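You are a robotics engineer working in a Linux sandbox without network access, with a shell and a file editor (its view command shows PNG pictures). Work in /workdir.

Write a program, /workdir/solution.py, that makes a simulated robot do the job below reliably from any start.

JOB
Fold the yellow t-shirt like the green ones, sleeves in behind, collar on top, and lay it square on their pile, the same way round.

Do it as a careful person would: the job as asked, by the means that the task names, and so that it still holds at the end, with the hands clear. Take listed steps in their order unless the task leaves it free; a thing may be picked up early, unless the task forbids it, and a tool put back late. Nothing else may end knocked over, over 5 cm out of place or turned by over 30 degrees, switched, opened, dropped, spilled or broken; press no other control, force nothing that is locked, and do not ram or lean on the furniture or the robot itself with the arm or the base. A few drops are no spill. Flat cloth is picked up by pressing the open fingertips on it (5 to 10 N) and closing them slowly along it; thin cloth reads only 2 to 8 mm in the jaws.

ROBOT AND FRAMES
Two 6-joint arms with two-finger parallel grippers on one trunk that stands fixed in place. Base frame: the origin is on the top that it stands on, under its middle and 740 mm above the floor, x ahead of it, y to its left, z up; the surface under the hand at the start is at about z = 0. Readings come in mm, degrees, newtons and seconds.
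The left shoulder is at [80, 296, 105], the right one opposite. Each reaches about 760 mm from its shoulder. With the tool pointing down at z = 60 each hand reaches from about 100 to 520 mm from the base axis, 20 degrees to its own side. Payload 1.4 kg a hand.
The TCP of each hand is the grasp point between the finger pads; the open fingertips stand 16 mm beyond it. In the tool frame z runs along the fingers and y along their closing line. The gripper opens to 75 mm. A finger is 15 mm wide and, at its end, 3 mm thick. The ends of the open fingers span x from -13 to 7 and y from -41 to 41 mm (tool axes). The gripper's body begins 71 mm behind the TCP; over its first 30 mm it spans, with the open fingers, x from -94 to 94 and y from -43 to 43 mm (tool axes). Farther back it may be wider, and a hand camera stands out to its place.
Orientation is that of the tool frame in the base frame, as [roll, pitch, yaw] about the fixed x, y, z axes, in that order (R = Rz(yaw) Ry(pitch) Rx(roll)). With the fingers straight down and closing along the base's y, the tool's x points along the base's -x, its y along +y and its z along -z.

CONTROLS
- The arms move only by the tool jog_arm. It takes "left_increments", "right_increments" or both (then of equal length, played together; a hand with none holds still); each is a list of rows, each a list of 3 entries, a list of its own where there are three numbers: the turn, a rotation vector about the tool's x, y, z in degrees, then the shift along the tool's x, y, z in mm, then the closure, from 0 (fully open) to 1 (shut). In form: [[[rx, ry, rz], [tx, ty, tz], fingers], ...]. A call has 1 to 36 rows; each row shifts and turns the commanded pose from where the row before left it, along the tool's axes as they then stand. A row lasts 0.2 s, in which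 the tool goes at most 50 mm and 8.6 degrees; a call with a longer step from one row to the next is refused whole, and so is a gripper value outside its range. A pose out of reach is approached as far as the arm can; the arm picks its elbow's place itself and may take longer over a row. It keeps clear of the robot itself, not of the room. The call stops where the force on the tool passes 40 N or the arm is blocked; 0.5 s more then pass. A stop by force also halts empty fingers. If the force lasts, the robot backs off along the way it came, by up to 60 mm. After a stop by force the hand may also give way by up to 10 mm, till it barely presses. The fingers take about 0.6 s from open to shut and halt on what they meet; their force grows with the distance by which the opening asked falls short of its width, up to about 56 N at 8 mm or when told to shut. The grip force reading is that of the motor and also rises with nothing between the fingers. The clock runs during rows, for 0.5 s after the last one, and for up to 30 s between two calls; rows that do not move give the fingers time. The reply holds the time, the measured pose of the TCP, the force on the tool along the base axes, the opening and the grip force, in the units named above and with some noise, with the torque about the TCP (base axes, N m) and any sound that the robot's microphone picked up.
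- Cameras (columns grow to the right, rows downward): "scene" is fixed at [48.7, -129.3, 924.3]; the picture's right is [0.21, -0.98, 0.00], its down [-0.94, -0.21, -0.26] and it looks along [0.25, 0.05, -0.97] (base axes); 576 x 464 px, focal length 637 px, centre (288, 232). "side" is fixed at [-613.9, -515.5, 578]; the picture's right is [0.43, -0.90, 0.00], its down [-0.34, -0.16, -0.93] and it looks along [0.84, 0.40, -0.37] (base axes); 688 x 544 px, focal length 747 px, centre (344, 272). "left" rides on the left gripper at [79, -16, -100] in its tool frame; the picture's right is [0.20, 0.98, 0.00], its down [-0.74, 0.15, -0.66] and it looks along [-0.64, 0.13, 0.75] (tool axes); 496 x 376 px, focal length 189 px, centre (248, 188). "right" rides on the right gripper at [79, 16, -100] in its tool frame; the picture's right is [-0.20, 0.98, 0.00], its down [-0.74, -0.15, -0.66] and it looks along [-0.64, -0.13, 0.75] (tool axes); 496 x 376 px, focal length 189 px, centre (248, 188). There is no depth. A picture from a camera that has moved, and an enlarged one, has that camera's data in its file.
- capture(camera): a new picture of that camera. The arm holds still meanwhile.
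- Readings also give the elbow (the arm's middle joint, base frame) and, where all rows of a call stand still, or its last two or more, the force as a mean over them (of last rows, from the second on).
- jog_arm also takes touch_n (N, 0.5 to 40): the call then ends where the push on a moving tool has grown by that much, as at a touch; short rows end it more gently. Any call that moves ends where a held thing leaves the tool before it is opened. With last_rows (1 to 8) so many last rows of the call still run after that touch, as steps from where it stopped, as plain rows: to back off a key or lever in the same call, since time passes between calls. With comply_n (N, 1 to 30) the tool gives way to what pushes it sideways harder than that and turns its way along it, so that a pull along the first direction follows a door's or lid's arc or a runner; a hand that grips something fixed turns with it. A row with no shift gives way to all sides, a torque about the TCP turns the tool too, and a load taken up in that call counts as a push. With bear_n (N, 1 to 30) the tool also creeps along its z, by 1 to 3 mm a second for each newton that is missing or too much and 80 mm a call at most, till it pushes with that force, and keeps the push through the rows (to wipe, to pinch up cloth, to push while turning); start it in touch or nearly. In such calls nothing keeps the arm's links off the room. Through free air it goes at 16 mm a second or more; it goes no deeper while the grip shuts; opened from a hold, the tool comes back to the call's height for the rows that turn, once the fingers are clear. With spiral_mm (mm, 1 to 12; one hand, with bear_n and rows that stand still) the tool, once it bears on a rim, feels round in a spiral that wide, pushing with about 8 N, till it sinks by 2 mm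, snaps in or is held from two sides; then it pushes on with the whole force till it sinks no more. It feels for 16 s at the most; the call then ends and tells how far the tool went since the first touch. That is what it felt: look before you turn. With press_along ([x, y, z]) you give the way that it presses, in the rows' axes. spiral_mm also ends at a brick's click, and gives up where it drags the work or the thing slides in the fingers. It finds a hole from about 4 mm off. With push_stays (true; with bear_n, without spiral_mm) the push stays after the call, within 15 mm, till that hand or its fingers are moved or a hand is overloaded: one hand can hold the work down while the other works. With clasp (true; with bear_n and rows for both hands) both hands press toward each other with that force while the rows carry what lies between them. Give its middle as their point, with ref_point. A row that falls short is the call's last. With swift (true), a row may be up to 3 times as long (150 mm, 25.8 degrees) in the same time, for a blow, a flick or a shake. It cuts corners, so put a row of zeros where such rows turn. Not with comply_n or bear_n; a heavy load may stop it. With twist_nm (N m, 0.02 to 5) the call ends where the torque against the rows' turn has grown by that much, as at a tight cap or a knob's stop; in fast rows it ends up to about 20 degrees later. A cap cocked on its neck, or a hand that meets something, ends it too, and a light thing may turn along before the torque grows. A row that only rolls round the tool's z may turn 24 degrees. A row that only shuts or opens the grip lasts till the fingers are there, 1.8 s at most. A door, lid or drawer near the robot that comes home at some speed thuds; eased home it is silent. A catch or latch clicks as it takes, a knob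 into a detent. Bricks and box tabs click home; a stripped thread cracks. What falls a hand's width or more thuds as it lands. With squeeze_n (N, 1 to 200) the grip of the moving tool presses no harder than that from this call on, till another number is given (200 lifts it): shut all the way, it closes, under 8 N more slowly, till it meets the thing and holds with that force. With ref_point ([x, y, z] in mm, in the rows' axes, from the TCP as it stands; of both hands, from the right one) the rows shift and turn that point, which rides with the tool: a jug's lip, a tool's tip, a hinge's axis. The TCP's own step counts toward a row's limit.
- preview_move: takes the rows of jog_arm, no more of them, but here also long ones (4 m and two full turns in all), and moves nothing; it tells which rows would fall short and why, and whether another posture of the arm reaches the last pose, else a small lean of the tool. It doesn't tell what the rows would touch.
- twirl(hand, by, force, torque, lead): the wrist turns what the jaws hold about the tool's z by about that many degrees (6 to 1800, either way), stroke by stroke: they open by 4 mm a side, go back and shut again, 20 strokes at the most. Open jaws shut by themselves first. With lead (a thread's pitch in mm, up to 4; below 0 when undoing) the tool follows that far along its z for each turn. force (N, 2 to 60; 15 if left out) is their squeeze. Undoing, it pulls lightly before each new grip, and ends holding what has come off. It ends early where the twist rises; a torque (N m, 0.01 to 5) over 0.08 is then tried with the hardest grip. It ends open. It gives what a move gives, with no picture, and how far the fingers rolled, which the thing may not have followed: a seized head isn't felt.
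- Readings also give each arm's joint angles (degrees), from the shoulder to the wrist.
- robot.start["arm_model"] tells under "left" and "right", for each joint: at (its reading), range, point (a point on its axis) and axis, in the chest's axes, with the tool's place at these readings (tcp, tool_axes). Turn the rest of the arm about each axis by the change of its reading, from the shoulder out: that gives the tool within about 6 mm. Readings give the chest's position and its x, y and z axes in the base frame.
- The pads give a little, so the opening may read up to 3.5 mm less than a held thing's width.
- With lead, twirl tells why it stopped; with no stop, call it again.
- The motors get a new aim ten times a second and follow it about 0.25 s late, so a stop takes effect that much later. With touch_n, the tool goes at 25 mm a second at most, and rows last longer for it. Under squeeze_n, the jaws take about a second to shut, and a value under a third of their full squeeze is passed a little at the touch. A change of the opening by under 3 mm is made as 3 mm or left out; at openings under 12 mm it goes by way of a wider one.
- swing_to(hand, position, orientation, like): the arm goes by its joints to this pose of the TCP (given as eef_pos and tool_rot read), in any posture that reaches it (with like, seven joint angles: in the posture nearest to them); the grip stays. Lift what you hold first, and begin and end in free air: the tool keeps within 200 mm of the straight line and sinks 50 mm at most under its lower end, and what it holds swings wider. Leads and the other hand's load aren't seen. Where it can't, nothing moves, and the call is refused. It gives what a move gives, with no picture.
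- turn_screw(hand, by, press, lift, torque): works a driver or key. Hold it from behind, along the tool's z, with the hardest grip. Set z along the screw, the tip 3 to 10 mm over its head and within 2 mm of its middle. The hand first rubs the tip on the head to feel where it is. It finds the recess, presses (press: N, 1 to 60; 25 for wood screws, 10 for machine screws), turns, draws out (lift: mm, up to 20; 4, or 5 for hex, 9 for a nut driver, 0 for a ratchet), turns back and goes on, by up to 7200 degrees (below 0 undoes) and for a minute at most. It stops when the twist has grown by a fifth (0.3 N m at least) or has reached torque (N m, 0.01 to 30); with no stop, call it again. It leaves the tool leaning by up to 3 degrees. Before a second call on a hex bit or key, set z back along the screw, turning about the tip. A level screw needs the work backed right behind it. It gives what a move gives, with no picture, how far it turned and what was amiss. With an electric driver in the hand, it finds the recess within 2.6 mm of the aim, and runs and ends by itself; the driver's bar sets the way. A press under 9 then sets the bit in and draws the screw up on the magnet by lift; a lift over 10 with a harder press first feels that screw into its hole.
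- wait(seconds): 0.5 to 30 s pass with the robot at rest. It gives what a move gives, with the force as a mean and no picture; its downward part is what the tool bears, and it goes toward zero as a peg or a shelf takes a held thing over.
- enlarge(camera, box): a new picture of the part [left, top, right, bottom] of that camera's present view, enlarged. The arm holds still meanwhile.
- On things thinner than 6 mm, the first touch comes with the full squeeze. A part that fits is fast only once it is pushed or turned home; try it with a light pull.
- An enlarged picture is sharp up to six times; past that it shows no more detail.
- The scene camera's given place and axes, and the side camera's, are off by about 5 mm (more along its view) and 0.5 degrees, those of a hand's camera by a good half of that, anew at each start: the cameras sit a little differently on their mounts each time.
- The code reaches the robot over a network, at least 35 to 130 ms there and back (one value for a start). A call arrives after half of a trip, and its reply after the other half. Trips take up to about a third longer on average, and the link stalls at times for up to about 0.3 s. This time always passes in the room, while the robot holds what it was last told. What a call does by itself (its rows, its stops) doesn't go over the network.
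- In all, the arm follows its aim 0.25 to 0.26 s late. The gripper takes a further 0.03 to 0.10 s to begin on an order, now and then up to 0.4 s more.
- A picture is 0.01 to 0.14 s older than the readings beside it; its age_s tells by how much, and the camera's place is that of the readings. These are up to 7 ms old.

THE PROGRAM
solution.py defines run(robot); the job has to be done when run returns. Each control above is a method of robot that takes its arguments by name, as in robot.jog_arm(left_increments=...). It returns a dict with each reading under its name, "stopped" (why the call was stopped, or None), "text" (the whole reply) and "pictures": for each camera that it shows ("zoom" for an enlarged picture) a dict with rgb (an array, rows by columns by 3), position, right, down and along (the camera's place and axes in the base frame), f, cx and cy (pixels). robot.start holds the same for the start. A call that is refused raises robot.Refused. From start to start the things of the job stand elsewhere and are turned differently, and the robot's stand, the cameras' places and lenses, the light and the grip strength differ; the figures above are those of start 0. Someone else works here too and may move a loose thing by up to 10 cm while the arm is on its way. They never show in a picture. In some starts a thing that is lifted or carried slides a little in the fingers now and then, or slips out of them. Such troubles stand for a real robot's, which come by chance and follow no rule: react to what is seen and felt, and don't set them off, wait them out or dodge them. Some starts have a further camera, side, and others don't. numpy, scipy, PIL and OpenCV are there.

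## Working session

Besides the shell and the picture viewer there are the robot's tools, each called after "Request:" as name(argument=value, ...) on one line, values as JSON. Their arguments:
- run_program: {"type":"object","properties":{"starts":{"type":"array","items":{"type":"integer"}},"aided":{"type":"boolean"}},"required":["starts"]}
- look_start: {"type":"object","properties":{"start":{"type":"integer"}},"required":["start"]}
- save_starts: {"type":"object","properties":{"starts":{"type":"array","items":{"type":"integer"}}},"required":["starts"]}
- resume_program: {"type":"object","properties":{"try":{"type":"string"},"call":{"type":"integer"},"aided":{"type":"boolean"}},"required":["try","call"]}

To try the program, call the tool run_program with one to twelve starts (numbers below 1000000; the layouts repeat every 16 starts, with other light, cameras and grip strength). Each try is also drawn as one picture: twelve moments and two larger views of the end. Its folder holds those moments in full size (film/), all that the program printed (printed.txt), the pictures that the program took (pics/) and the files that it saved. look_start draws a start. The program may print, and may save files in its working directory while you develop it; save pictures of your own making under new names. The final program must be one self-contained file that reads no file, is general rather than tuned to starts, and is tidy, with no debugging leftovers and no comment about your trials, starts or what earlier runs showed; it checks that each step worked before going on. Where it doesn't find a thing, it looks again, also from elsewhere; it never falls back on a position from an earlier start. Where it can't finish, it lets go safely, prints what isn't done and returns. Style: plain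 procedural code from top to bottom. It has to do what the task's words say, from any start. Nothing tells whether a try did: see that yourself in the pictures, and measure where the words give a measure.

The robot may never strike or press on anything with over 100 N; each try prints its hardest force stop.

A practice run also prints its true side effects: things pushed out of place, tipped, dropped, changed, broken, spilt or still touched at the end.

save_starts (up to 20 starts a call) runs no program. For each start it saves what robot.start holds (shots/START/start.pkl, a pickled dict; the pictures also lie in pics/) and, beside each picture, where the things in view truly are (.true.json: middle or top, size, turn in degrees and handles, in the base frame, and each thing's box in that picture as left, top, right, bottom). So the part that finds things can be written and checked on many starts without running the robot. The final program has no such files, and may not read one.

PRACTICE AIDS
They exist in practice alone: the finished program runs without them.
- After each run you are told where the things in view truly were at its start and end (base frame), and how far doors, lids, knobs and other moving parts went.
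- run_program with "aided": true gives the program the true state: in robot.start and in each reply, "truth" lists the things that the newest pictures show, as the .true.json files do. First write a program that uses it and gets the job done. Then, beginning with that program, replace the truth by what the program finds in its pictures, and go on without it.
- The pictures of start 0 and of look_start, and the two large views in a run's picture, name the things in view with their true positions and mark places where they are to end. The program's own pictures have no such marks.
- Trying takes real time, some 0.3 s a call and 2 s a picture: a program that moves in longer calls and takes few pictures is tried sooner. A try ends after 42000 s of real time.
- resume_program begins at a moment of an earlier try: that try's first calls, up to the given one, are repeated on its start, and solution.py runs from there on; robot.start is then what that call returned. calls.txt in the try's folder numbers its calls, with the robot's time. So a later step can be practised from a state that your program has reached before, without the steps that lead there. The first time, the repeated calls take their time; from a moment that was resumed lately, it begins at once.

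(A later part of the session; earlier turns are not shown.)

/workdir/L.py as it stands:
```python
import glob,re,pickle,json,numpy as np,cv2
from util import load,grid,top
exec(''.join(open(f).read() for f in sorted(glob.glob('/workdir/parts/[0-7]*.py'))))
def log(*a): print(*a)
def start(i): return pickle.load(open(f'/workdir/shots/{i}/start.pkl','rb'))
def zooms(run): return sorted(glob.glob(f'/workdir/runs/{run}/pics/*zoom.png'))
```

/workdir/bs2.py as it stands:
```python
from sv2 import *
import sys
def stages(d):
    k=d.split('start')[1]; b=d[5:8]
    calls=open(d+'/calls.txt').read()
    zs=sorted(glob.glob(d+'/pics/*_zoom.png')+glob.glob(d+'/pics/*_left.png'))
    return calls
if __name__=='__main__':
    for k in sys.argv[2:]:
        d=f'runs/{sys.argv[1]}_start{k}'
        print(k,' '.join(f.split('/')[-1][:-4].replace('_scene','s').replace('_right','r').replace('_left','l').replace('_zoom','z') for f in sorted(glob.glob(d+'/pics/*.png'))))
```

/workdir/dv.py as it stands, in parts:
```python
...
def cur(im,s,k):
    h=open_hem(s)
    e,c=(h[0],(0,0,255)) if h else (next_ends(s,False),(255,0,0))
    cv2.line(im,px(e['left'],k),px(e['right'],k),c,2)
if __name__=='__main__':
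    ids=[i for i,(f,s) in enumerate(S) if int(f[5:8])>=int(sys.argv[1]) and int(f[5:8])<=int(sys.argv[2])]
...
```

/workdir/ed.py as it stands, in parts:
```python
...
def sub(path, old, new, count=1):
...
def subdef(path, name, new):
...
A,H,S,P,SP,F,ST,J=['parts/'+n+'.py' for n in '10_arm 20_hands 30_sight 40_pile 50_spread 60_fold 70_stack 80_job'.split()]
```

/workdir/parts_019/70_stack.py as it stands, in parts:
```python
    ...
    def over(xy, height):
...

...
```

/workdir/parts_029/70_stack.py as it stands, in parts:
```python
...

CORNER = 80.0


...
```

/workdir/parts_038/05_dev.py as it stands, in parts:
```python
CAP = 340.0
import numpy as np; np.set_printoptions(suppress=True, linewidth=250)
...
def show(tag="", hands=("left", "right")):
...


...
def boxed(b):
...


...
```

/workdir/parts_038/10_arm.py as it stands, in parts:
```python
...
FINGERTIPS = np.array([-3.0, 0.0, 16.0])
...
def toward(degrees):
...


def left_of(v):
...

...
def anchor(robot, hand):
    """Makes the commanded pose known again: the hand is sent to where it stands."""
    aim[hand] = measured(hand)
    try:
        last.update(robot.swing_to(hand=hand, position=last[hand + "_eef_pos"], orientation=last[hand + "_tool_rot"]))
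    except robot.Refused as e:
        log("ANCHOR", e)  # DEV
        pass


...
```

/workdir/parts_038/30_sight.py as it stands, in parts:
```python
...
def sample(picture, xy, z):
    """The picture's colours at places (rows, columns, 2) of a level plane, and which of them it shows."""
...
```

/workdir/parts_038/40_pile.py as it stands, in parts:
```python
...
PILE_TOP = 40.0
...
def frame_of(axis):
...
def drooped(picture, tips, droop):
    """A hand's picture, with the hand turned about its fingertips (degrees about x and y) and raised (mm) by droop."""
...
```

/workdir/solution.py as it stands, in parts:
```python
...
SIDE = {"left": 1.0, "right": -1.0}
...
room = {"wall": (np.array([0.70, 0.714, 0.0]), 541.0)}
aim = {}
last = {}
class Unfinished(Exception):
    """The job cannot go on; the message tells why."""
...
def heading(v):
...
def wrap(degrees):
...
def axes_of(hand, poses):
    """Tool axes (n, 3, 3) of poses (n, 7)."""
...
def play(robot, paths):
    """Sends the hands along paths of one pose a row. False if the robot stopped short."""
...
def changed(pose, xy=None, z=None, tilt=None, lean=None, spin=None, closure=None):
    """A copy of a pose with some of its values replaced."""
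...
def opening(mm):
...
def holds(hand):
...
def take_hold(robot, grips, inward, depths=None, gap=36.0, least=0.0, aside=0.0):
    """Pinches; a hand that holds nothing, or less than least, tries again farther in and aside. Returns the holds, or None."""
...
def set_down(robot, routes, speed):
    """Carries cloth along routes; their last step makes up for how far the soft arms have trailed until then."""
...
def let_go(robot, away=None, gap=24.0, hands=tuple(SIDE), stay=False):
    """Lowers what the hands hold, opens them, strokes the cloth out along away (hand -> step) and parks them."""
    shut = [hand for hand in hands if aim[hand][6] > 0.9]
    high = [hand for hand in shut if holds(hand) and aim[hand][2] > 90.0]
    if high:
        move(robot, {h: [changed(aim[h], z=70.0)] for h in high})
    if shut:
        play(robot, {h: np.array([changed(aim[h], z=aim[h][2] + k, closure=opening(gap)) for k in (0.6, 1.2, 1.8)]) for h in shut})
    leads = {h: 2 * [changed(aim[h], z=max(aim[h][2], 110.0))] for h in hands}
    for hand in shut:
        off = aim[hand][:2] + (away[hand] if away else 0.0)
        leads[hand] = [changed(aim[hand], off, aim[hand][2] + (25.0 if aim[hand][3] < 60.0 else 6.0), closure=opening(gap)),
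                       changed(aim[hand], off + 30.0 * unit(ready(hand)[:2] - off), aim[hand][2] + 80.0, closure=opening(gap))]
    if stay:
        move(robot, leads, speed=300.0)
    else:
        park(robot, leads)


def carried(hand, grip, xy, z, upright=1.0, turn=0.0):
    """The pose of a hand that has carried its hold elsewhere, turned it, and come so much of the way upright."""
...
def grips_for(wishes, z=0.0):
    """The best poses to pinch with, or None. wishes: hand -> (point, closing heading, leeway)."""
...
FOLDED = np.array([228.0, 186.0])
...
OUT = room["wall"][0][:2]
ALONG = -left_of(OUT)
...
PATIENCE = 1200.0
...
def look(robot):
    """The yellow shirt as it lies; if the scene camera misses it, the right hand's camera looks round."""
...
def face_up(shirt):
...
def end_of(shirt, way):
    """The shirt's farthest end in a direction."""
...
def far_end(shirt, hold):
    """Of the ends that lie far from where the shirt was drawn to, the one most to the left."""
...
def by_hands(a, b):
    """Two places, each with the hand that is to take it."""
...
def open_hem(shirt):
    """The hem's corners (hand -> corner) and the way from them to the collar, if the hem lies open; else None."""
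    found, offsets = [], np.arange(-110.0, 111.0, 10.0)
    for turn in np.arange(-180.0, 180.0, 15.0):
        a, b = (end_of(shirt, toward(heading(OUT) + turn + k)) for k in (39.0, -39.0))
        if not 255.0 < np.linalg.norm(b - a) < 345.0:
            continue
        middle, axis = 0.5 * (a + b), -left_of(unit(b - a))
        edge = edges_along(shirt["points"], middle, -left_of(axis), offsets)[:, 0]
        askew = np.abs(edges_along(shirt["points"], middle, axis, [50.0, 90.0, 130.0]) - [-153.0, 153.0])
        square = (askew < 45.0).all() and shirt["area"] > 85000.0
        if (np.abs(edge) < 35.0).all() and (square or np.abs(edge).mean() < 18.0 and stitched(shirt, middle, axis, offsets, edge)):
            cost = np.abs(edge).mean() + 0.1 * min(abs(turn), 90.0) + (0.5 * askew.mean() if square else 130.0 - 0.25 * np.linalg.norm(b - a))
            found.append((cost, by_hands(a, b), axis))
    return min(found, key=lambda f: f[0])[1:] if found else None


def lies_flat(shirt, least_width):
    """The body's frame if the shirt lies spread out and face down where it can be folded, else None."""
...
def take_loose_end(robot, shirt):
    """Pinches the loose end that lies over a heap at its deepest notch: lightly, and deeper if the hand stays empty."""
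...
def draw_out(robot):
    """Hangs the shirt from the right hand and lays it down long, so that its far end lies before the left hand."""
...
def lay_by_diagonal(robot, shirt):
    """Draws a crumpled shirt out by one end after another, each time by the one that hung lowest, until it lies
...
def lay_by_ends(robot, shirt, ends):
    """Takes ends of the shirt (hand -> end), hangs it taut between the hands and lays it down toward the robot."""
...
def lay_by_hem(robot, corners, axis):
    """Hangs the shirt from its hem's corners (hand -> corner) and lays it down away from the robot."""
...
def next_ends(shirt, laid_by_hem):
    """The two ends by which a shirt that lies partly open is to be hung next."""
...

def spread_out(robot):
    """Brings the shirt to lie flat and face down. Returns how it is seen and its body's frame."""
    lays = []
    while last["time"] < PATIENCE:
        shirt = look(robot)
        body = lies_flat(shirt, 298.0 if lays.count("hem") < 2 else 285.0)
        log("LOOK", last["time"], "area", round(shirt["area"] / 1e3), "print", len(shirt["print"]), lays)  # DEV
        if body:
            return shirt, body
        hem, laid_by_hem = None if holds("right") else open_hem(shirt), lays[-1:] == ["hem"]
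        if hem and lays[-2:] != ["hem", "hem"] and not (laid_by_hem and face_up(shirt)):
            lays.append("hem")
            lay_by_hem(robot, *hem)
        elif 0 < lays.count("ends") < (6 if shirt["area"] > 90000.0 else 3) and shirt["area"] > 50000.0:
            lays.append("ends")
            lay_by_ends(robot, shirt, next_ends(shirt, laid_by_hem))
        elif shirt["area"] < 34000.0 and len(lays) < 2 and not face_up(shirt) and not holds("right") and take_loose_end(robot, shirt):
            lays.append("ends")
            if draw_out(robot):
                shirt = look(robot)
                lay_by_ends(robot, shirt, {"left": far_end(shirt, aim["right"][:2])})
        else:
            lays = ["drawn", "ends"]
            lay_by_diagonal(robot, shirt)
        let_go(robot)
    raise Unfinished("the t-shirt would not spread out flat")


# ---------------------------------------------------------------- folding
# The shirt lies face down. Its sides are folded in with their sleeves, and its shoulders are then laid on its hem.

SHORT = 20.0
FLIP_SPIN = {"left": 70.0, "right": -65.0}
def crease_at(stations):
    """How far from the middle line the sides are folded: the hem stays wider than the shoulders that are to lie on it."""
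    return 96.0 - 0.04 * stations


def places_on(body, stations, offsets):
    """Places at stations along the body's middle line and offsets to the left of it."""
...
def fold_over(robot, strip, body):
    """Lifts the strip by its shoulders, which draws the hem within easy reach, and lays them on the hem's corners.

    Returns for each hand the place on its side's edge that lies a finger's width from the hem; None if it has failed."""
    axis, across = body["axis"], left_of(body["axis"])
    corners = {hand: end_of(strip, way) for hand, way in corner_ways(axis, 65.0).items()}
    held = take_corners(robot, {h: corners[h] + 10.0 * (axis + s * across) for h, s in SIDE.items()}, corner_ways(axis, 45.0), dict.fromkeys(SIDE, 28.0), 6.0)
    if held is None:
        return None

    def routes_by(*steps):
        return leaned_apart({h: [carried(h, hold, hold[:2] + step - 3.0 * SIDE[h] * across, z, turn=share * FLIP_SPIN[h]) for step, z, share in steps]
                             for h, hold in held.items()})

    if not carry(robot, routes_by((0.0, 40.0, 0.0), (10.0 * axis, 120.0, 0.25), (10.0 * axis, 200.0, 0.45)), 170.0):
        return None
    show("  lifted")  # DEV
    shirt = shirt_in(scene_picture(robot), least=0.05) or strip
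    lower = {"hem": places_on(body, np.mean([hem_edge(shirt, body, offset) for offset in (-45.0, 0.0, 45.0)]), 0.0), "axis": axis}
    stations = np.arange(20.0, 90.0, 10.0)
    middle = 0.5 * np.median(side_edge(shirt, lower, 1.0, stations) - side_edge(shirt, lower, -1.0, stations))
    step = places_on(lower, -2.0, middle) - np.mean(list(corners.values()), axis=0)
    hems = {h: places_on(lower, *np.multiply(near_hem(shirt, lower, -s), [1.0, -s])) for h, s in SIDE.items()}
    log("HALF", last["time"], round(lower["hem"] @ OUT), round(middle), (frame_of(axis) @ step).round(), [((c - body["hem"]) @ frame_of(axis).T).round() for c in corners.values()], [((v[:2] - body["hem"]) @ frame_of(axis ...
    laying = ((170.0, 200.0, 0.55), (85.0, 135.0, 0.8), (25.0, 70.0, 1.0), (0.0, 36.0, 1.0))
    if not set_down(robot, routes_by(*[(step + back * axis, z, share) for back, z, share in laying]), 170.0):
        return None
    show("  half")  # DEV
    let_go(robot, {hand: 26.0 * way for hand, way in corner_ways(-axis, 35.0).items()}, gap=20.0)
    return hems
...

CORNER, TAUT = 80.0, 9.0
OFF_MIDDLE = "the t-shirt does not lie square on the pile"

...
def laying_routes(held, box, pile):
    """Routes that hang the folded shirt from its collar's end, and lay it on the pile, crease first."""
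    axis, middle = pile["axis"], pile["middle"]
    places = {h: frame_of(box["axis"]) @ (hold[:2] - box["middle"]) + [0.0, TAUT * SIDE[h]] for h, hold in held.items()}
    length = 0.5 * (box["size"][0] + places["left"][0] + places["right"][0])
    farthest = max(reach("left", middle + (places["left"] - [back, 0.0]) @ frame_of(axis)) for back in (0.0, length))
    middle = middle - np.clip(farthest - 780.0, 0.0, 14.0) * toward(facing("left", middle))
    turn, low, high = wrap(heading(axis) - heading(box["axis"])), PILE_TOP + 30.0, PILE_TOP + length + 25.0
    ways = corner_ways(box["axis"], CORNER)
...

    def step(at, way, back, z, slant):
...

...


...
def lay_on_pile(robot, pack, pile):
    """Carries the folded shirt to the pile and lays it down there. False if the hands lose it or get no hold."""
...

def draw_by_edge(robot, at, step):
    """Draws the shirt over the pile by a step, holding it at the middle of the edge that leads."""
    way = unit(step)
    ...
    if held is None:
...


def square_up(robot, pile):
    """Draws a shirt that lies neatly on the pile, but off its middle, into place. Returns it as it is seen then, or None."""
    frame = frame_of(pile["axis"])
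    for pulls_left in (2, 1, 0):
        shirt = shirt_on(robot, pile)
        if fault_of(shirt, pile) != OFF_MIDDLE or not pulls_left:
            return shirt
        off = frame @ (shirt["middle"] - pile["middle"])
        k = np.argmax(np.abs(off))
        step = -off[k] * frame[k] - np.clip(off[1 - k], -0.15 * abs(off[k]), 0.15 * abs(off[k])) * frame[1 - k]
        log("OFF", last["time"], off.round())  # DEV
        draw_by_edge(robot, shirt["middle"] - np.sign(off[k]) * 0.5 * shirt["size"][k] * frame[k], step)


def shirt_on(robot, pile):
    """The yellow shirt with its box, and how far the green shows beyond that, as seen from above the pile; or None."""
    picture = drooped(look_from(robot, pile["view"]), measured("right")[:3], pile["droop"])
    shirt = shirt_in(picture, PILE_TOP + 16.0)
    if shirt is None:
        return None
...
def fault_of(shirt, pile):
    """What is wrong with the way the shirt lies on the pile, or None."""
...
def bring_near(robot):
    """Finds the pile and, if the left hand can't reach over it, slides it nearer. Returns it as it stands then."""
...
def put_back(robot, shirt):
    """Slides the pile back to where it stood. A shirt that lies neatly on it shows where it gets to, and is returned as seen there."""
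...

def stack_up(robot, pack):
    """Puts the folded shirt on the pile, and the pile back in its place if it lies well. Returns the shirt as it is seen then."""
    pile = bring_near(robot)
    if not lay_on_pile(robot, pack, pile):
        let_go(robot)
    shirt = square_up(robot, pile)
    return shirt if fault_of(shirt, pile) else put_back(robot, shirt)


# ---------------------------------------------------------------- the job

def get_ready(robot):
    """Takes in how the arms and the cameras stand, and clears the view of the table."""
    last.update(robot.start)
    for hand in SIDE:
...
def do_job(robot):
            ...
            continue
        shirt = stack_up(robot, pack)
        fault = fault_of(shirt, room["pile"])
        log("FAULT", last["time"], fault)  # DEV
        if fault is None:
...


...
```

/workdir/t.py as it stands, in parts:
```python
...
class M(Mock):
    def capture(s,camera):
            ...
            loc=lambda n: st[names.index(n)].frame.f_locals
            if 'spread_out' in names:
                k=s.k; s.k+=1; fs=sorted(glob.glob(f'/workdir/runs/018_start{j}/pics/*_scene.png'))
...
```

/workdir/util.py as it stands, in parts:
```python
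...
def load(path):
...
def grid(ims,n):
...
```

View /workdir/v/a.png

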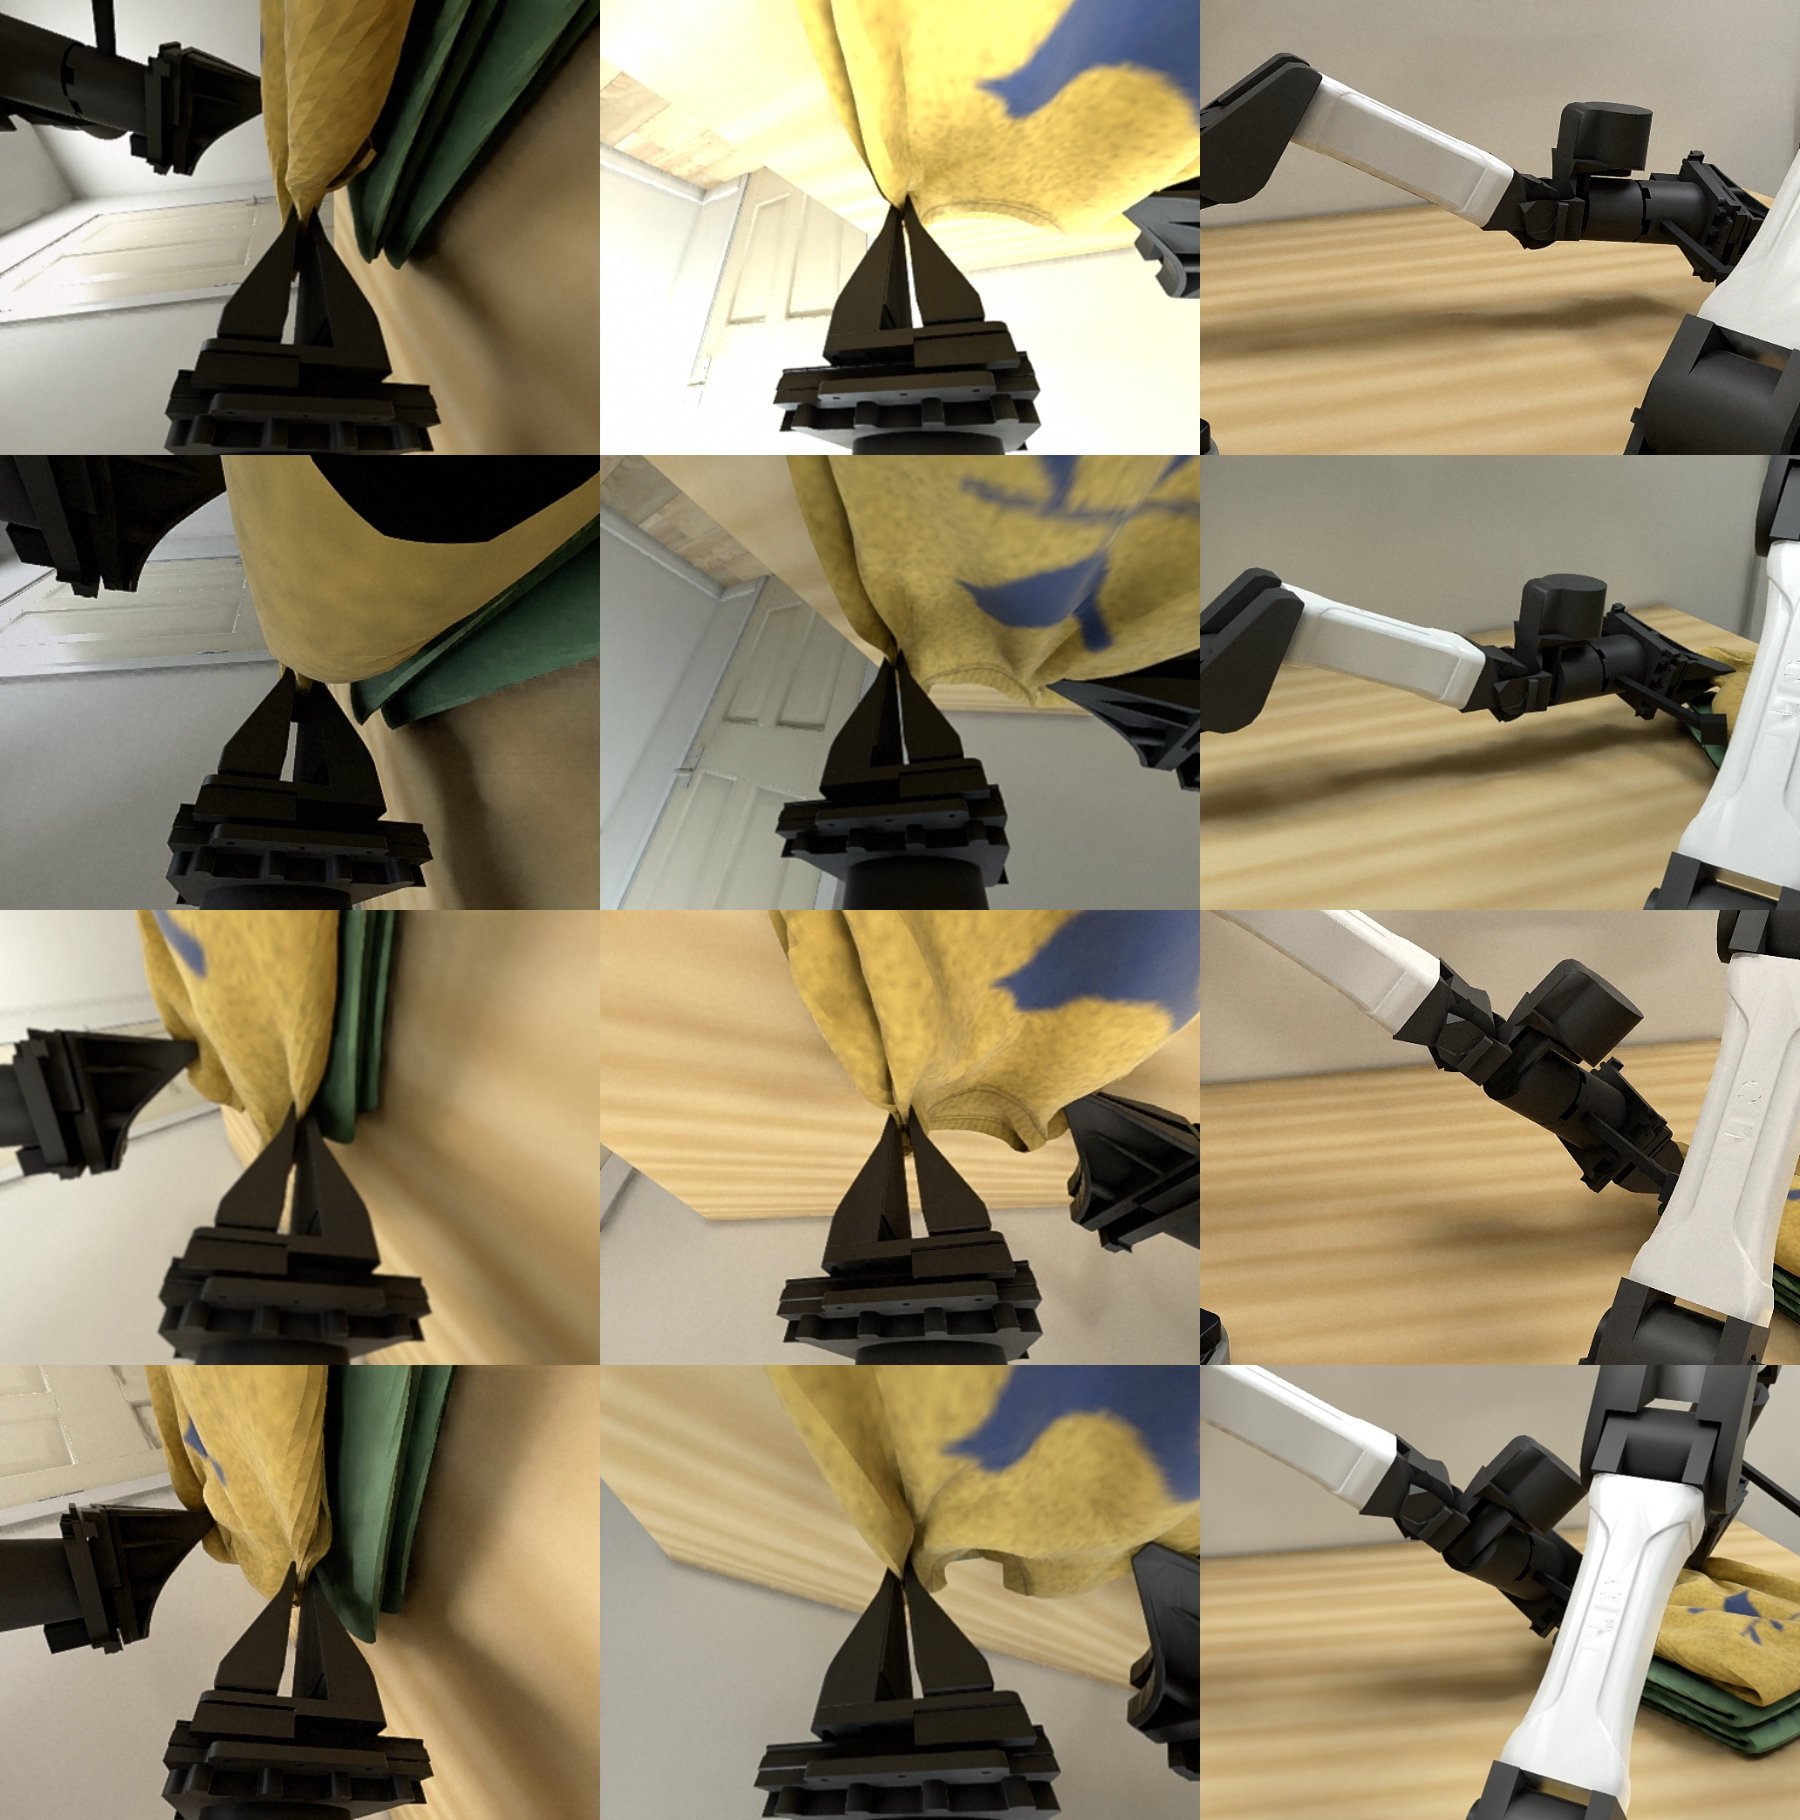

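```bash
cd /workdir; for d in 038_start99 036_start80 036_start81; do echo $d; grep -E "green|hung|laid|raised|FINAL|PILE|pinch" runs/$d/log.txt | sed -n '/PILE/,/FINAL/p' | tail -14 | cut -c1-150; done; python tp.py 3 2>&1 | tail -24 | cut -c1-200
```

```text
038_start99
PILE 124.6 [ 487.2 -431.3   18.7   -1.1   -7.9   -2.8] 1.5 True
PILE 130.0 [ 455.6 -423.2   18.1    0.2   -1.6   17.6] 1.8 True
  pinch 138.9 l [334,110,8,17,-6,-70] e[5,-5,20] gap 7.0
  pinch 147.1 r [429,41,9,23,17,-7] e[20,4,26] gap 4.9
  raised 150.5 l [244,38,166,71,7,-5] e[1,-1,-9] gap 6.5 r [346,-52,165,26,51,-60] e[5,2,-10] gap 4.6
  hung 154.2 l [322,-399,242,89,-3,-1] e[-1,1,11] gap 6.5 r [363,-521,226,39,51,-55] e[-5,7,-4] gap 4.1
  laid 158.2 l [476,-353,93,87,2,-76] e[-10,-3,4] gap 6.5 r [523,-474,76,15,17,-47] e[-3,4,2] gap 4.1
   green [447.0, -413.0, 31.0] 24.0 0
   green [453.0, -414.0, 10.0] 18.0 0
FINAL [ 2. 11.] 1 [219. 203.] green 0
036_start80
PILE 123.2 [ 458.5 -384.4   26.9    1.1   -0.8   16.3] 1.9 True
PILE 126.8 [ 457.  -399.3   27.3   -1.5   -0.5   16.4] 1.8 True
  pinch 135.3 l [342,107,8,18,-8,-65] e[4,2,16] gap 6.2
  pinch 143.6 r [409,36,10,17,19,1] e[14,-2,22] gap 6.6
  raised 147.4 l [244,39,169,72,4,-4] e[3,-4,-6] gap 4.7 r [313,-43,172,32,52,-52] e[0,6,-3] gap 5.1
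  hung 151.0 l [342,-397,248,93,9,-1] e[8,3,8] gap 4.7 r [383,-500,236,38,51,-54] e[-2,5,-3] gap 5.1
  laid 154.9 l [495,-321,83,80,-7,-76] e[2,-2,13] gap 4.3 r [543,-422,83,16,18,-50] e[-5,4,13] gap 5.1
   green [446.0, -380.0, 31.0] 38.0 0
   green [455.0, -386.0, 10.0] 29.0 0
FINAL [14.  4.] 11 [216. 195.]
036_start81
   green [388.0, -377.0, 10.0] 61.0 0
PILE 182.2 [ 410.1 -403.8   65.6   -5.9   -4.3    3.6] 2.6 True
PILE 186.8 [ 396.4 -374.8   64.7   -0.9   -1.7   12.7] 3.3 True
  pinch 195.3 l [330,100,7,19,-7,-70] e[3,0,15] gap 4.6
  pinch 205.1 r [424,25,11,20,20,-2] e[15,4,22] gap 5.0
  raised 208.6 l [234,25,169,73,8,-5] e[-1,-4,-6] gap 4.3 r [324,-60,171,32,52,-51] e[0,4,-4] gap 4.6
  pinch 225.0 l [323,94,8,20,-6,-70] e[5,-4,16] gap 4.0
  pinch 232.9 r [394,31,10,13,19,-2] e[8,4,22] gap 8.2
  raised 236.4 l [231,16,167,72,8,-6] e[-1,-3,-8] gap 3.6 r [311,-49,175,33,52,-53] e[3,7,0] gap 7.3
  hung 240.5 l [286,-446,244,110,-3,18] e[-1,5,16] gap 3.6 r [378,-480,224,39,52,-53] e[-9,9,-4] gap 6.6
  laid 246.0 l [354,-308,69,57,27,-97] e[-12,-13,-1] gap 3.6 r [458,-337,79,-2,18,-81] e[-11,7,9] gap 6.6
   green [383.0, -356.0, 31.0] 59.0 0
   green [387.0, -373.0, 10.0] 61.0 0
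FINAL [14. -4.] 0 [211. 191.]
{'left': [320.0, 96.0, 4.0, 17.0, -5.0, -74.0, 1.0], 'right': [394.0, 24.0, 4.0, 13.0, 19.0, -9.0, 1.0]} [71.87972931] [15.68578512]
3 [ 450. -426.] 780 [[11, 23, 36, 64, 2, 15, 4, 4, 4], [34, 4, 3, 4, 4, 1, 1, 6, 3]] path [np.float64(4.3), np.float64(0.5)] arms 77.0 35 [753, 753, 759, 768, 775]
```

```bash
cd /workdir; cat > ov.py <<'E'
from L import *
import sys
def log(*a): pass
def overlay(d,tag,x,size=400):
    f=glob.glob(f'runs/{d}/pics/{tag}_right.png')[0]; p=load(f); x=np.array(x,float)
    r=pickle.load(open('shots/0/start.pkl','rb')) if 0 else None
    R=np.array([p['right'],p['down'],p['along']]); C=np.array([[-0.20,0.98,0],[-0.74,-0.15,-0.66],[-0.64,-0.13,0.75]]); A=R.T@C
    tips=np.array(p['position'])+A@(FINGERTIPS-np.array([79,16,-100.]))
    p=drooped(p,tips,x[3:]); ax=toward(x[2]); st=np.linspace(-170,170,size); xy=x[:2]-st[:,None,None]*ax-st[None,:,None]*left_of(ax)
    im=np.ascontiguousarray(sample(p,xy,PILE_TOP+8)[0][...,::-1].astype(np.uint8)); k=size/340
    cv2.rectangle(im,(int((170-94.5)*k),int((170-114.5)*k)),(int((170+94.5)*k),int((170+114.5)*k)),(0,0,255),1)
    c=frame_of(ax)@(np.array(p['position'])[:2]-x[:2]); cv2.putText(im,f"{d[9:]} {tag} cam {c.round()} z{p['position'][2]:.0f}",(3,14),0,0.5,(255,0,0),1)
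    return im
if __name__=='__main__':
    J=[('038_start97','140',[390.4,-344.6,59.4,-0.8,-0.4,9.5]),('038_start99','123',[455.6,-423.2,18.1,0.2,-1.6,17.6]),('038_start105','145',[532.3,-363.5,17.8,-0.8,-1,28.6]),('038_start102','153',[500.3,-281.7,75.6,-2.3,0.3,-14.9]),('038_start102','164',[500.3,-281.7,75.6,-2.3,0.3,-14.9])]
    cv2.imwrite('v/a.png',grid([overlay(*j) for j in J],5))
E
python ov.py
```

```text
(no output)
```

View /workdir/v/a.png

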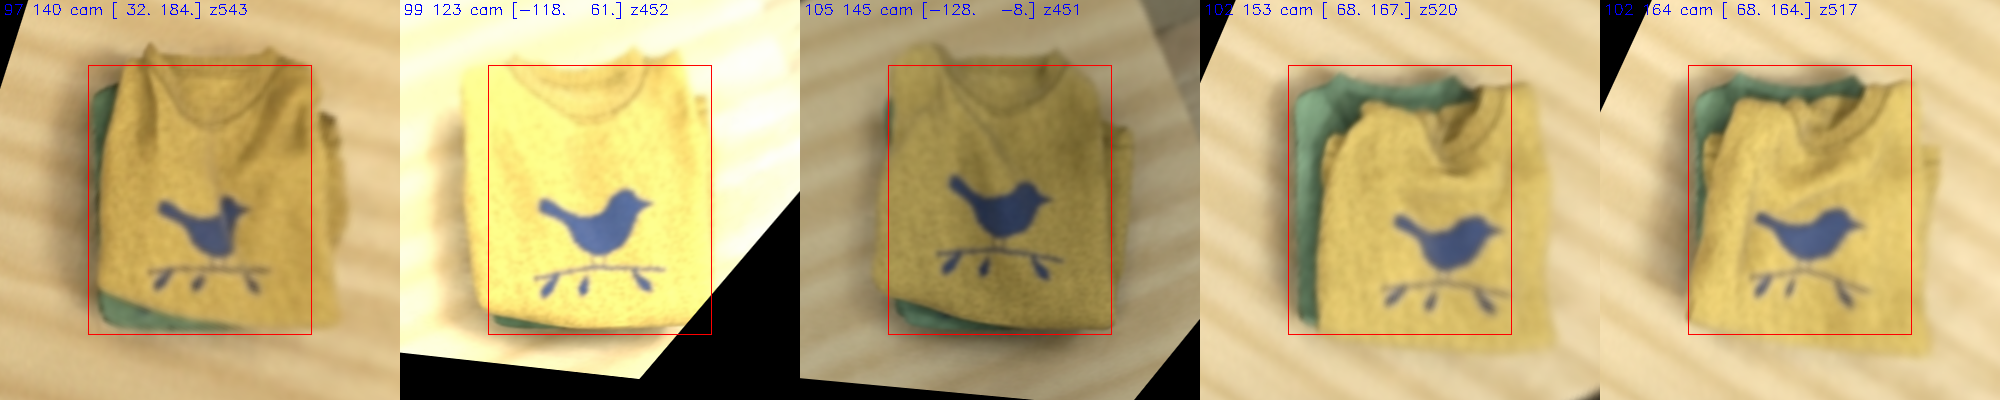

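```bash
cd /workdir; python bs2.py 038 97 99 105 102 | tr ' ' '\n' | grep -E "s$|^[0-9]+$" | tr '\n' ' '; grep -E "^HALF|holds|half|lifted" runs/038_start{97,99,105,102}/log.txt | sed 's/runs.038_start//; s/.log.txt:/ /; s/array//g; s/np.float64//g' | cut -c1-230
```

```text
97 000s 002s 009s 021s 032s 040s 042s 044s 047s 057s 059s 061s 064s 077s 083s 125s 186s 203s 224s 235s 242s 99 000s 002s 009s 028s 039s 047s 049s 051s 054s 062s 064s 067s 081s 087s 108s 105 000s 002s 021s 034s 045s 056s 058s 062s 070s 072s 074s 077s 093s 099s 130s 102 000s 002s 009s 021s 032s 043s 045s 047s 051s 062s 064s 066s 069s 085s 091s 138s 97   lifted 105.0 l [152,-99,205,24,2,-16] e[7,-6,5] gap 3.4 r [222,-178,190,31,29,67] e[3,-4,-10] gap 2.8
97 HALF 105.0 322 3 [-294.   10.] [([400., -87.]), ([408.,  73.])] [([390., -57.]), ([394.,  47.])] [((8.748436583520629), (81.45379838664763)), ((25.748918771175298), (95.52387270094403))]
97   half 109.1 l [368,111,44,19,-5,-12] e[-4,4,8] gap 3.4 r [439,28,42,9,36,106] e[-7,-7,6] gap 2.8
97   holds left [52. 90.] 59 91
97   holds right [ 54. -87.] 59 89
99   lifted 110.6 l [138,-84,206,21,1,-17] e[7,-2,6] gap 3.2 r [213,-172,197,36,29,71] e[4,-4,-3] gap 2.7
99 HALF 110.6 336 -9 [-310.   -5.] [([395., -87.]), ([408.,  78.])] [([388., -56.]), ([392.,  53.])] [((20.034392145202663), (103.78993795382387)), ((11.654053898523138), (82.8018287937657))]
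99   half 115.2 l [360,139,43,24,-8,-8] e[0,0,7] gap 3.2 r [440,56,50,14,29,110] e[4,-4,14] gap 2.4
99   holds left [54. 95.] 56 93
99   holds right [ 60. -92.] 57 96
105   lifted 123.8 l [142,-103,200,23,2,-18] e[7,-4,0] gap 3.2 r [228,-182,187,28,28,61] e[2,-4,-13] gap 2.5
105 HALF 123.8 338 -2 [-310.   -2.] [([406., -79.]), ([414.,  79.])] [([406., -61.]), ([401.,  54.])] [((12.071308690257894), (90.63558427362281)), ((23.719761123132812), (93.02118410882899))]
105   half 128.6 l [354,131,45,20,-3,-10] e[0,1,9] gap 3.2 r [450,56,53,12,25,121] e[-3,-5,17] gap 2.5
105   holds left [50. 81.] 59 99
105   holds right [  45. -103.] 59 105
102   lifted 114.6 l [154,-90,204,23,2,-13] e[6,-3,4] gap 3.5 r [225,-161,195,34,34,69] e[6,-2,-5] gap 3.1
102 HALF 114.6 330 6 [-297.    3.] [([393., -77.]), ([406.,  82.])] [([387., -47.]), ([384.,  48.])] [((16.37007852839566), (114.0773895835336)), ((14.169806489574016), (82.73892149914006))]
102   half 119.1 l [373,116,43,24,-5,-9] e[-4,3,7] gap 3.5 r [447,43,52,16,35,106] e[0,-4,16] gap 3.1
102   holds left [ 42. 101.] 59 98
102   holds right [ 44. -95.] 59 98
```

```bash
cd /workdir; python fin.py 038 4 97 032S 064S 077S 083s 99 039S 067S 081S 087s 105 045S 077S 093S 099s 102 032S 069S 085S 091s
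```

```text
(no output)
```

View /workdir/v/a.png

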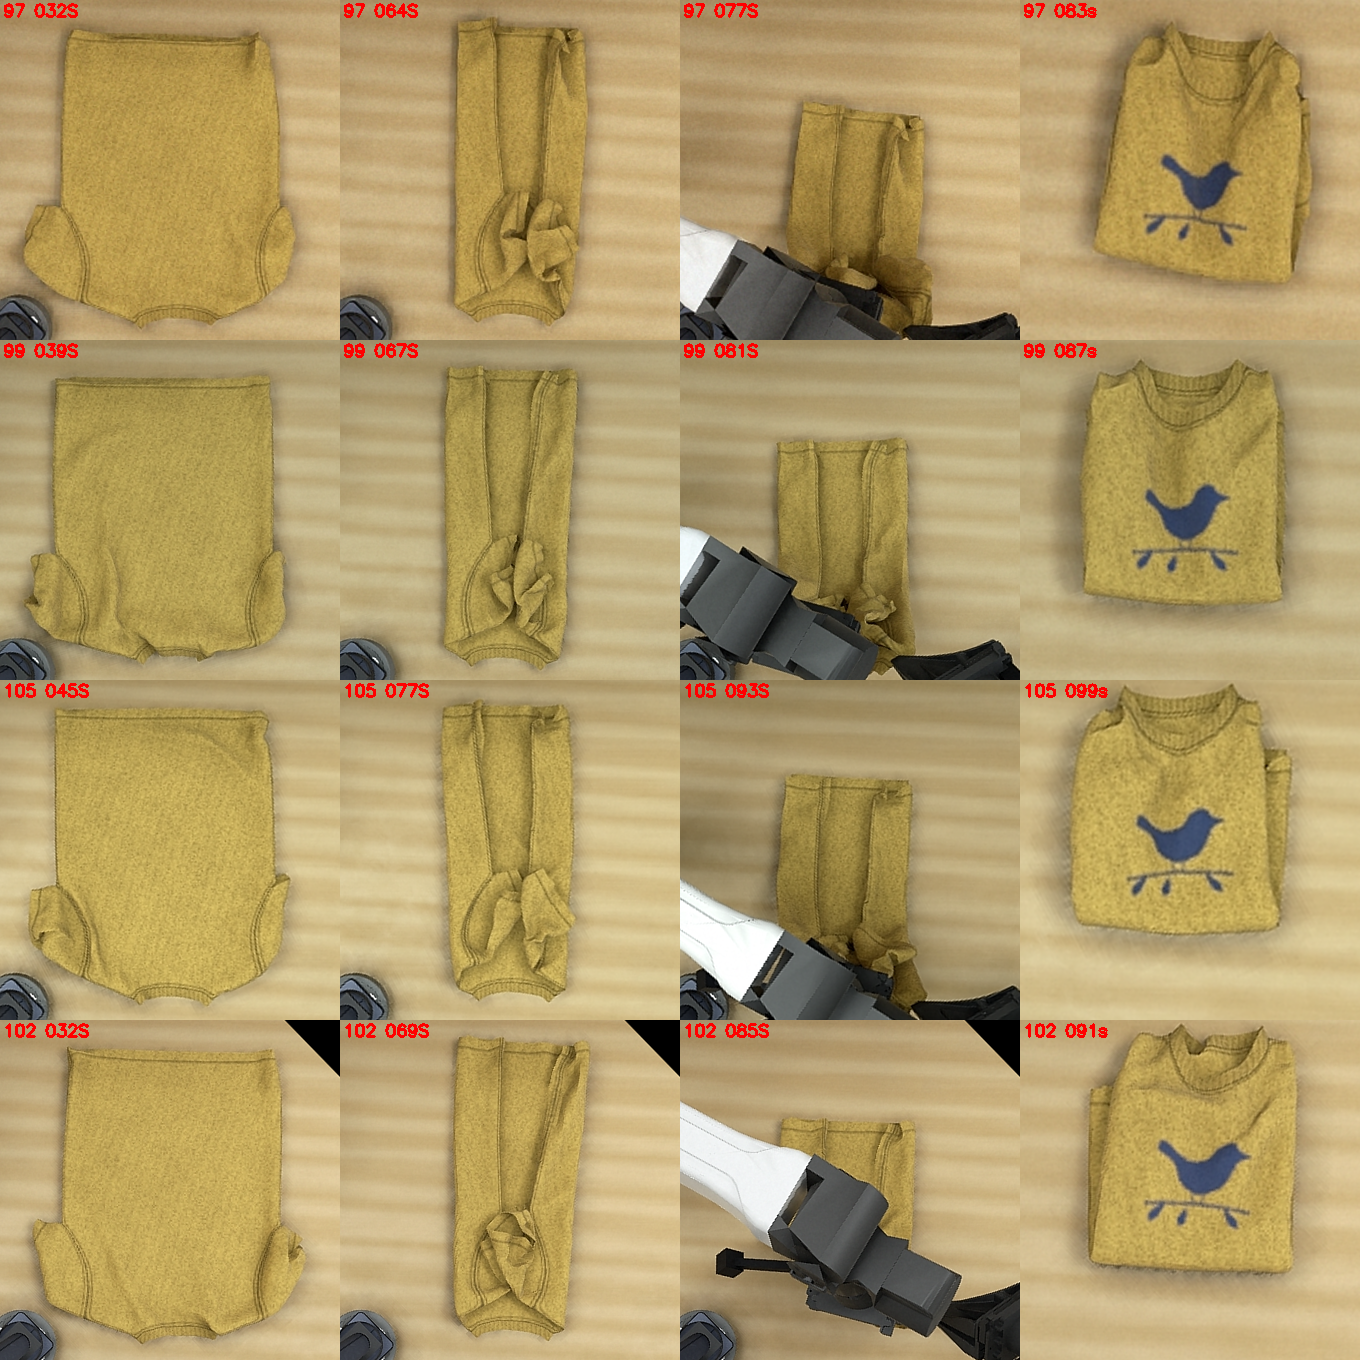

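```bash
cd /workdir; python - <<'E'
from ed import *
sub(F,"return 96.0 - 0.04 * stations","return 92.0 - 0.026 * stations")
sub(F,"step = places_on(lower, -2.0, middle)","step = places_on(lower, 1.0, middle)")
sub(F,"dict.fromkeys(SIDE, 28.0), 6.0)","dict.fromkeys(SIDE, 28.0), 6.0, 2.4)")
sub(H,"""        play(robot, {h: np.array([changed(aim[h], z=aim[h][2] + k, closure=opening(gap)) for k in (0.6, 1.2, 1.8)]) for h in shut})""",
"""        rises = {h: 1.8 + gap * max(abs(axes_of(h, aim[h])[0, 2, 1]) - 0.5, 0.0) for h in shut}
        play(robot, {h: np.array([changed(aim[h], z=aim[h][2] + k * rises[h], closure=opening(gap)) for k in (0.5, 0.9, 1.0)]) for h in shut})""")
sub(H,'''strokes the cloth out along away (hand -> step) and parks them."""''','''strokes the cloth out along away (hand -> step) and parks them.

    A hand that lies on its side rises as it opens, so that its lower finger doesn't press on what is under it."""''')
sub(ST,"CORNER, TAUT = 80.0, 9.0","CORNER = 80.0\nSTRETCH = {\"left\": np.array([-6.0, 9.0]), \"right\": np.array([2.0, -9.0])}")
sub(ST,"+ [0.0, TAUT * SIDE[h]] for h","+ STRETCH[h] for h")
subdef(ST,'draw_by_edge','''def draw_by_edge(robot, at, way, step):
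    """Draws a place on the shirt's edge over the pile by a step; way leads out of that edge."""
    grips = grips_for({"right": (at - 26.0 * way, heading(way), 0.0)}, PILE_TOP + 6.0)
    held = take_hold(robot, grips, {"right": -way}, gap=52.0)
    if held is None:
        return
    hold = held["right"][0]
    if set_down(robot, {"right": [carried("right", hold, hold[:2] + share * step, hold[2] + 18.0) for share in (0.0, 0.7, 1.0)]}, 90.0):
        show("  drawn", ["right"])  # DEV
        let_go(robot, {"right": 6.0 * way}, gap=40.0, hands=["right"], stay=True)


def offset_on(shirt, pile):
    """How far the shirt is shifted along and across the pile, and how far it is turned on it."""
    return frame_of(pile["axis"]) @ (shirt["middle"] - pile["middle"]), wrap(heading(shirt["axis"]) - heading(pile["axis"]))
''')
subdef(ST,'square_up','''def square_up(robot, pile):
    """Draws a shirt that lies neatly on the pile, but not square, into place. Returns it as it is seen then, or None.

    It is drawn by the edge that has to lead; a hold beside the middle of that edge turns it too."""
    frame = frame_of(pile["axis"])
    for pulls_left in (3, 2, 1, 0):
        shirt = shirt_on(robot, pile)
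        if not pulls_left or fault_of(shirt, pile, 20.0) != NOT_SQUARE:
            return shirt
        shift, turn = offset_on(shirt, pile)
        if np.abs(shift).max() < 10.0 and abs(turn) < 7.0:
            return shirt
        k = int(abs(shift[0]) < max(abs(shift[1]), 10.0))
        way, length = -np.copysign(frame[k] * 0 + 1, shift[k]) * frame[k], max(abs(shift[k]), 10.0)
        beside = np.clip(TURNING_RADIUS ** 2 * np.radians(turn) / length, -50.0, 50.0)
        hold = 0.5 * shirt["size"][k] * way + beside * left_of(way)
        log("OFF", last["time"], shift.round(), round(turn), k, round(beside))  # DEV
        draw_by_edge(robot, shirt["middle"] + hold, way, length * (way - beside / TURNING_RADIUS ** 2 * left_of(hold)))
'''.replace("-np.copysign(frame[k] * 0 + 1, shift[k]) * frame[k]","np.copysign(1.0, -shift[k]) * frame[k]"))
subdef(ST,'fault_of','''def fault_of(shirt, pile, tolerance=25.0):
    """What is wrong with the way the shirt lies on the pile, or None. Its edges may be off the pile's by tolerance."""
    if shirt is None or np.linalg.norm(shirt["middle"] - pile["middle"]) > 100.0:
        return "the t-shirt is not on the pile"
    (shift, turn), excess = offset_on(shirt, pile), np.abs(shirt["size"] - FOLDED)
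    boxed(shirt); log("FINAL", shift.round(), round(turn), shirt["size"].round(), "green", round(shirt["green"]))  # DEV
    to_collar = frame_of(shirt["axis"]) @ (shirt["middle"] - shirt["print"].mean(0)) if face_up(shirt) else np.zeros(2)
    if to_collar[0] < 10.0 or abs(turn) > 20.0:
        return "the t-shirt is not the same way round as the others"
    if (excess > [21.0, 24.0]).any() or shirt["fill"] < 0.86 or shirt["out"] > 16.0 or abs(to_collar[1]) > 24.0:
        return "the t-shirt is not folded neatly to the size of the others"
    if (np.abs(shift) + 0.5 * excess > tolerance).any() or abs(turn) > 0.35 * tolerance:
        return NOT_SQUARE
    return "the green t-shirts show beside the yellow one" if shirt["green"] > 30.0 else None
''')
sub(ST,'OFF_MIDDLE = "the','TURNING_RADIUS = 80.0\nNOT_SQUARE = "the')
subdef(ST,'stack_up','''def stack_up(robot, pack):
    """Puts the folded shirt on the pile, and the pile back in its place if it lies well.

    Returns the shirt as it is seen then, and what is wrong with it."""
    pile = bring_near(robot)
    if not lay_on_pile(robot, pack, pile):
        let_go(robot)
    shirt = square_up(robot, pile)
    fault = fault_of(shirt, pile)
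    if fault is None:
        shirt = put_back(robot, shirt)
        fault = fault_of(shirt, room["pile"], 32.0)
    return shirt, fault
''')
sub(J,'''        shirt = stack_up(robot, pack)
        fault = fault_of(shirt, room["pile"])
''','''        shirt, fault = stack_up(robot, pack)
''')
sub(SP,"square = (askew < 45.0).all() and shirt[\"area\"] > 85000.0","square = abs(turn) < 50.0 and (askew < 45.0).all() and shirt[\"area\"] > 85000.0")
subdef(SP,'next_ends','''def next_ends(shirt, lay):
    """The two ends by which a shirt that lies partly open is to be hung after a lay of some kind.

    The sleeves are sought, since the hem falls open below them."""
    left, right = (end_of(shirt, -side * ALONG - 0.4 * OUT) for side in SIDE.values())
    if lay == "hem":
        return {"left": left, "right": right}
    if lay == "side":
        return by_hands(end_of(shirt, OUT + 0.45 * ALONG), end_of(shirt, 0.5 * ALONG - OUT))
    apex = end_of(shirt, OUT)
    near, far = sorted((left, right), key=lambda end: np.linalg.norm(end - apex))
    return by_hands(apex, near if lay != "diagonal" and np.linalg.norm(near - apex) > 245.0 else far)
''')
subdef(SP,'spread_out','''def spread_out(robot):
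    """Brings the shirt to lie flat and face down. Returns how it is seen and its body's frame.

    If it comes to lie face up, it is laid down by its left side; taking it by the sleeves from there turns it over."""
    lays = ["none"]
    while last["time"] < PATIENCE:
        shirt = look(robot)
        body = lies_flat(shirt, 298.0 if lays.count("hem") < 2 else 285.0)
        log("LOOK", last["time"], "area", round(shirt["area"] / 1e3), "print", len(shirt["print"]), lays)  # DEV
        if body:
            return shirt, body
        hem = None if holds("right") or lays[-1] == "side" or lays[-2:] == ["hem", "hem"] else open_hem(shirt)
        if lays[-1] == "hem" and face_up(shirt) and shirt["area"] > 100000.0:
            lays.append("side")
            lay_by_ends(robot, shirt, {"left": end_of(shirt, OUT - ALONG), "right": end_of(shirt, -ALONG - 0.4 * OUT)})
        elif hem:
            lays.append("hem")
            lay_by_hem(robot, *hem)
        elif len(lays) > 1 and lays.count("ends") < (5 if shirt["area"] > 90000.0 else 2) and shirt["area"] > 50000.0:
            lay_by_ends(robot, shirt, next_ends(shirt, lays[-1]))
            lays.append("ends")
        elif shirt["area"] < 34000.0 and len(lays) < 3 and not face_up(shirt) and not holds("right") and take_loose_end(robot, shirt):
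            lays.append("diagonal")
            if draw_out(robot):
                shirt = look(robot)
                lay_by_ends(robot, shirt, {"left": far_end(shirt, aim["right"][:2])})
        else:
            lays = ["none", "drawn", "diagonal"]
            lay_by_diagonal(robot, shirt)
        let_go(robot)
    raise Unfinished("the t-shirt would not spread out flat")
''')
sub('parts/05_dev.py','CAP = 340.0','CAP = 640.0')
E
sh b.sh; python -c "import ast;ast.parse(open('solution.py').read())"; sed -i 's/next_ends(s,False)/next_ends(s,"diagonal")/' dv.py; python dv.py 10 18; cat t.py | head -40
```

```text
125
from mock import *
import sys,time
PILE+= [[493,-341,-45],[450,-528,-41],[449,-374,-75],[479,-364,-40]]
def S(run,k): return load(sorted(glob.glob(f'/workdir/runs/{run}/pics/*zoom.png'))[k])
def poly_pic(m,pts):
    from util import proj
    p=dict(m.start['pictures']['scene']); p={k:(np.array(v) if k in('position','right','down','along') else v) for k,v in p.items()}
    q0=m.g['remounted'](p,m.g['room']['scene error']); im=np.full(p['rgb'].shape,(215,180,130),np.uint8); cv2.fillPoly(im,[proj(q0,[[*q,0] for q in pts]).astype(np.int32)],(200,170,70)); p['rgb']=im; return p
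def green_pic(m,p,i,yellow=False):
    from util import proj
    p={k:(np.array(v) if k in('position','right','down','along') else v) for k,v in p.items()}
    H=m.g['HALF_TOP']; o=np.vstack([H,(H*[1,-1])[::-1]]); d=m.g['toward'](PILE[i][2]+90); F=np.array([d,[-d[1],d[0]]]); im=np.full(p['rgb'].shape,(215,180,130),np.uint8)
    for q,c in ((o,(200,170,70) if yellow else (120,160,120)),(np.array([[-30,-30],[-30,30],[-70,30],[-70,-30]]),(50,70,120))):
        cv2.fillPoly(im,[proj(p,np.c_[q@F+PILE[i][:2],np.full(len(q),40)]).astype(np.int32)],c)
    p['rgb']=im; return p
class M(Mock):
    def capture(s,camera):
        r=dict(s.r); g=s.g
        if camera=='scene':
            import inspect; st=inspect.stack(); names=[f.function for f in st]; j=[16,17,18,19,21,22,24,26][s.i%8]
            loc=lambda n: st[names.index(n)].frame.f_locals
            if 'spread_out' in names:
                k=s.k; s.k+=1; fs=sorted(glob.glob(f'/workdir/runs/018_start{j}/pics/*_scene.png'))
                p=g['remounted'](load(fs[min(k,3)+1]),g['scene_error'](load(fs[0]))-g['room']['scene error']); s.flat=p; s.n=0
            elif 'fold_up' in names:
                b=loc('fold_up')['body']; P=lambda l: poly_pic(s,[b['hem']+b['axis']*v+g['left_of'](b['axis'])*u for v,u in l])
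                if 'fold_sides' in names:
                    e=8*('draw_to_crease' in names)
                    p=P(((0,155),(0,-78-e),(420,-85-e),(420,100),(370,190),(290,200),(270,155))) if s.n==0 else P(((0,78+e),(0,-78),(420,-85),(420,85+e)))
                    s.n+=not e
                elif 'fold_over' in names: p=P(((108,84),(108,-84),(400,-88),(400,88)))
                else: p=P(((112,88),(95,57),(110,30),(110,-30),(95,-57),(112,-88),(315,-88),(315,88)))
            else: p=s.start['pictures']['scene']
        elif camera=='right' and s.r['right_eef_pos'][2]>100: p=green_pic(s,hand_pic(s,camera),s.i,'laid' in open('log.txt').read())
        else: p=hand_pic(s,camera)
        r['pictures']={camera:p}; return r
    def enlarge(s,camera,box): return dict(s.r)
def go(i):
    os.makedirs(f'/tmp/m{i}',exist_ok=True); os.chdir(f'/tmp/m{i}'); open('log.txt','w').close()
    g={}; exec(compile(open('/workdir/solution.py').read(),'solution.py','exec'),g); m=M(i); m.g=g
```

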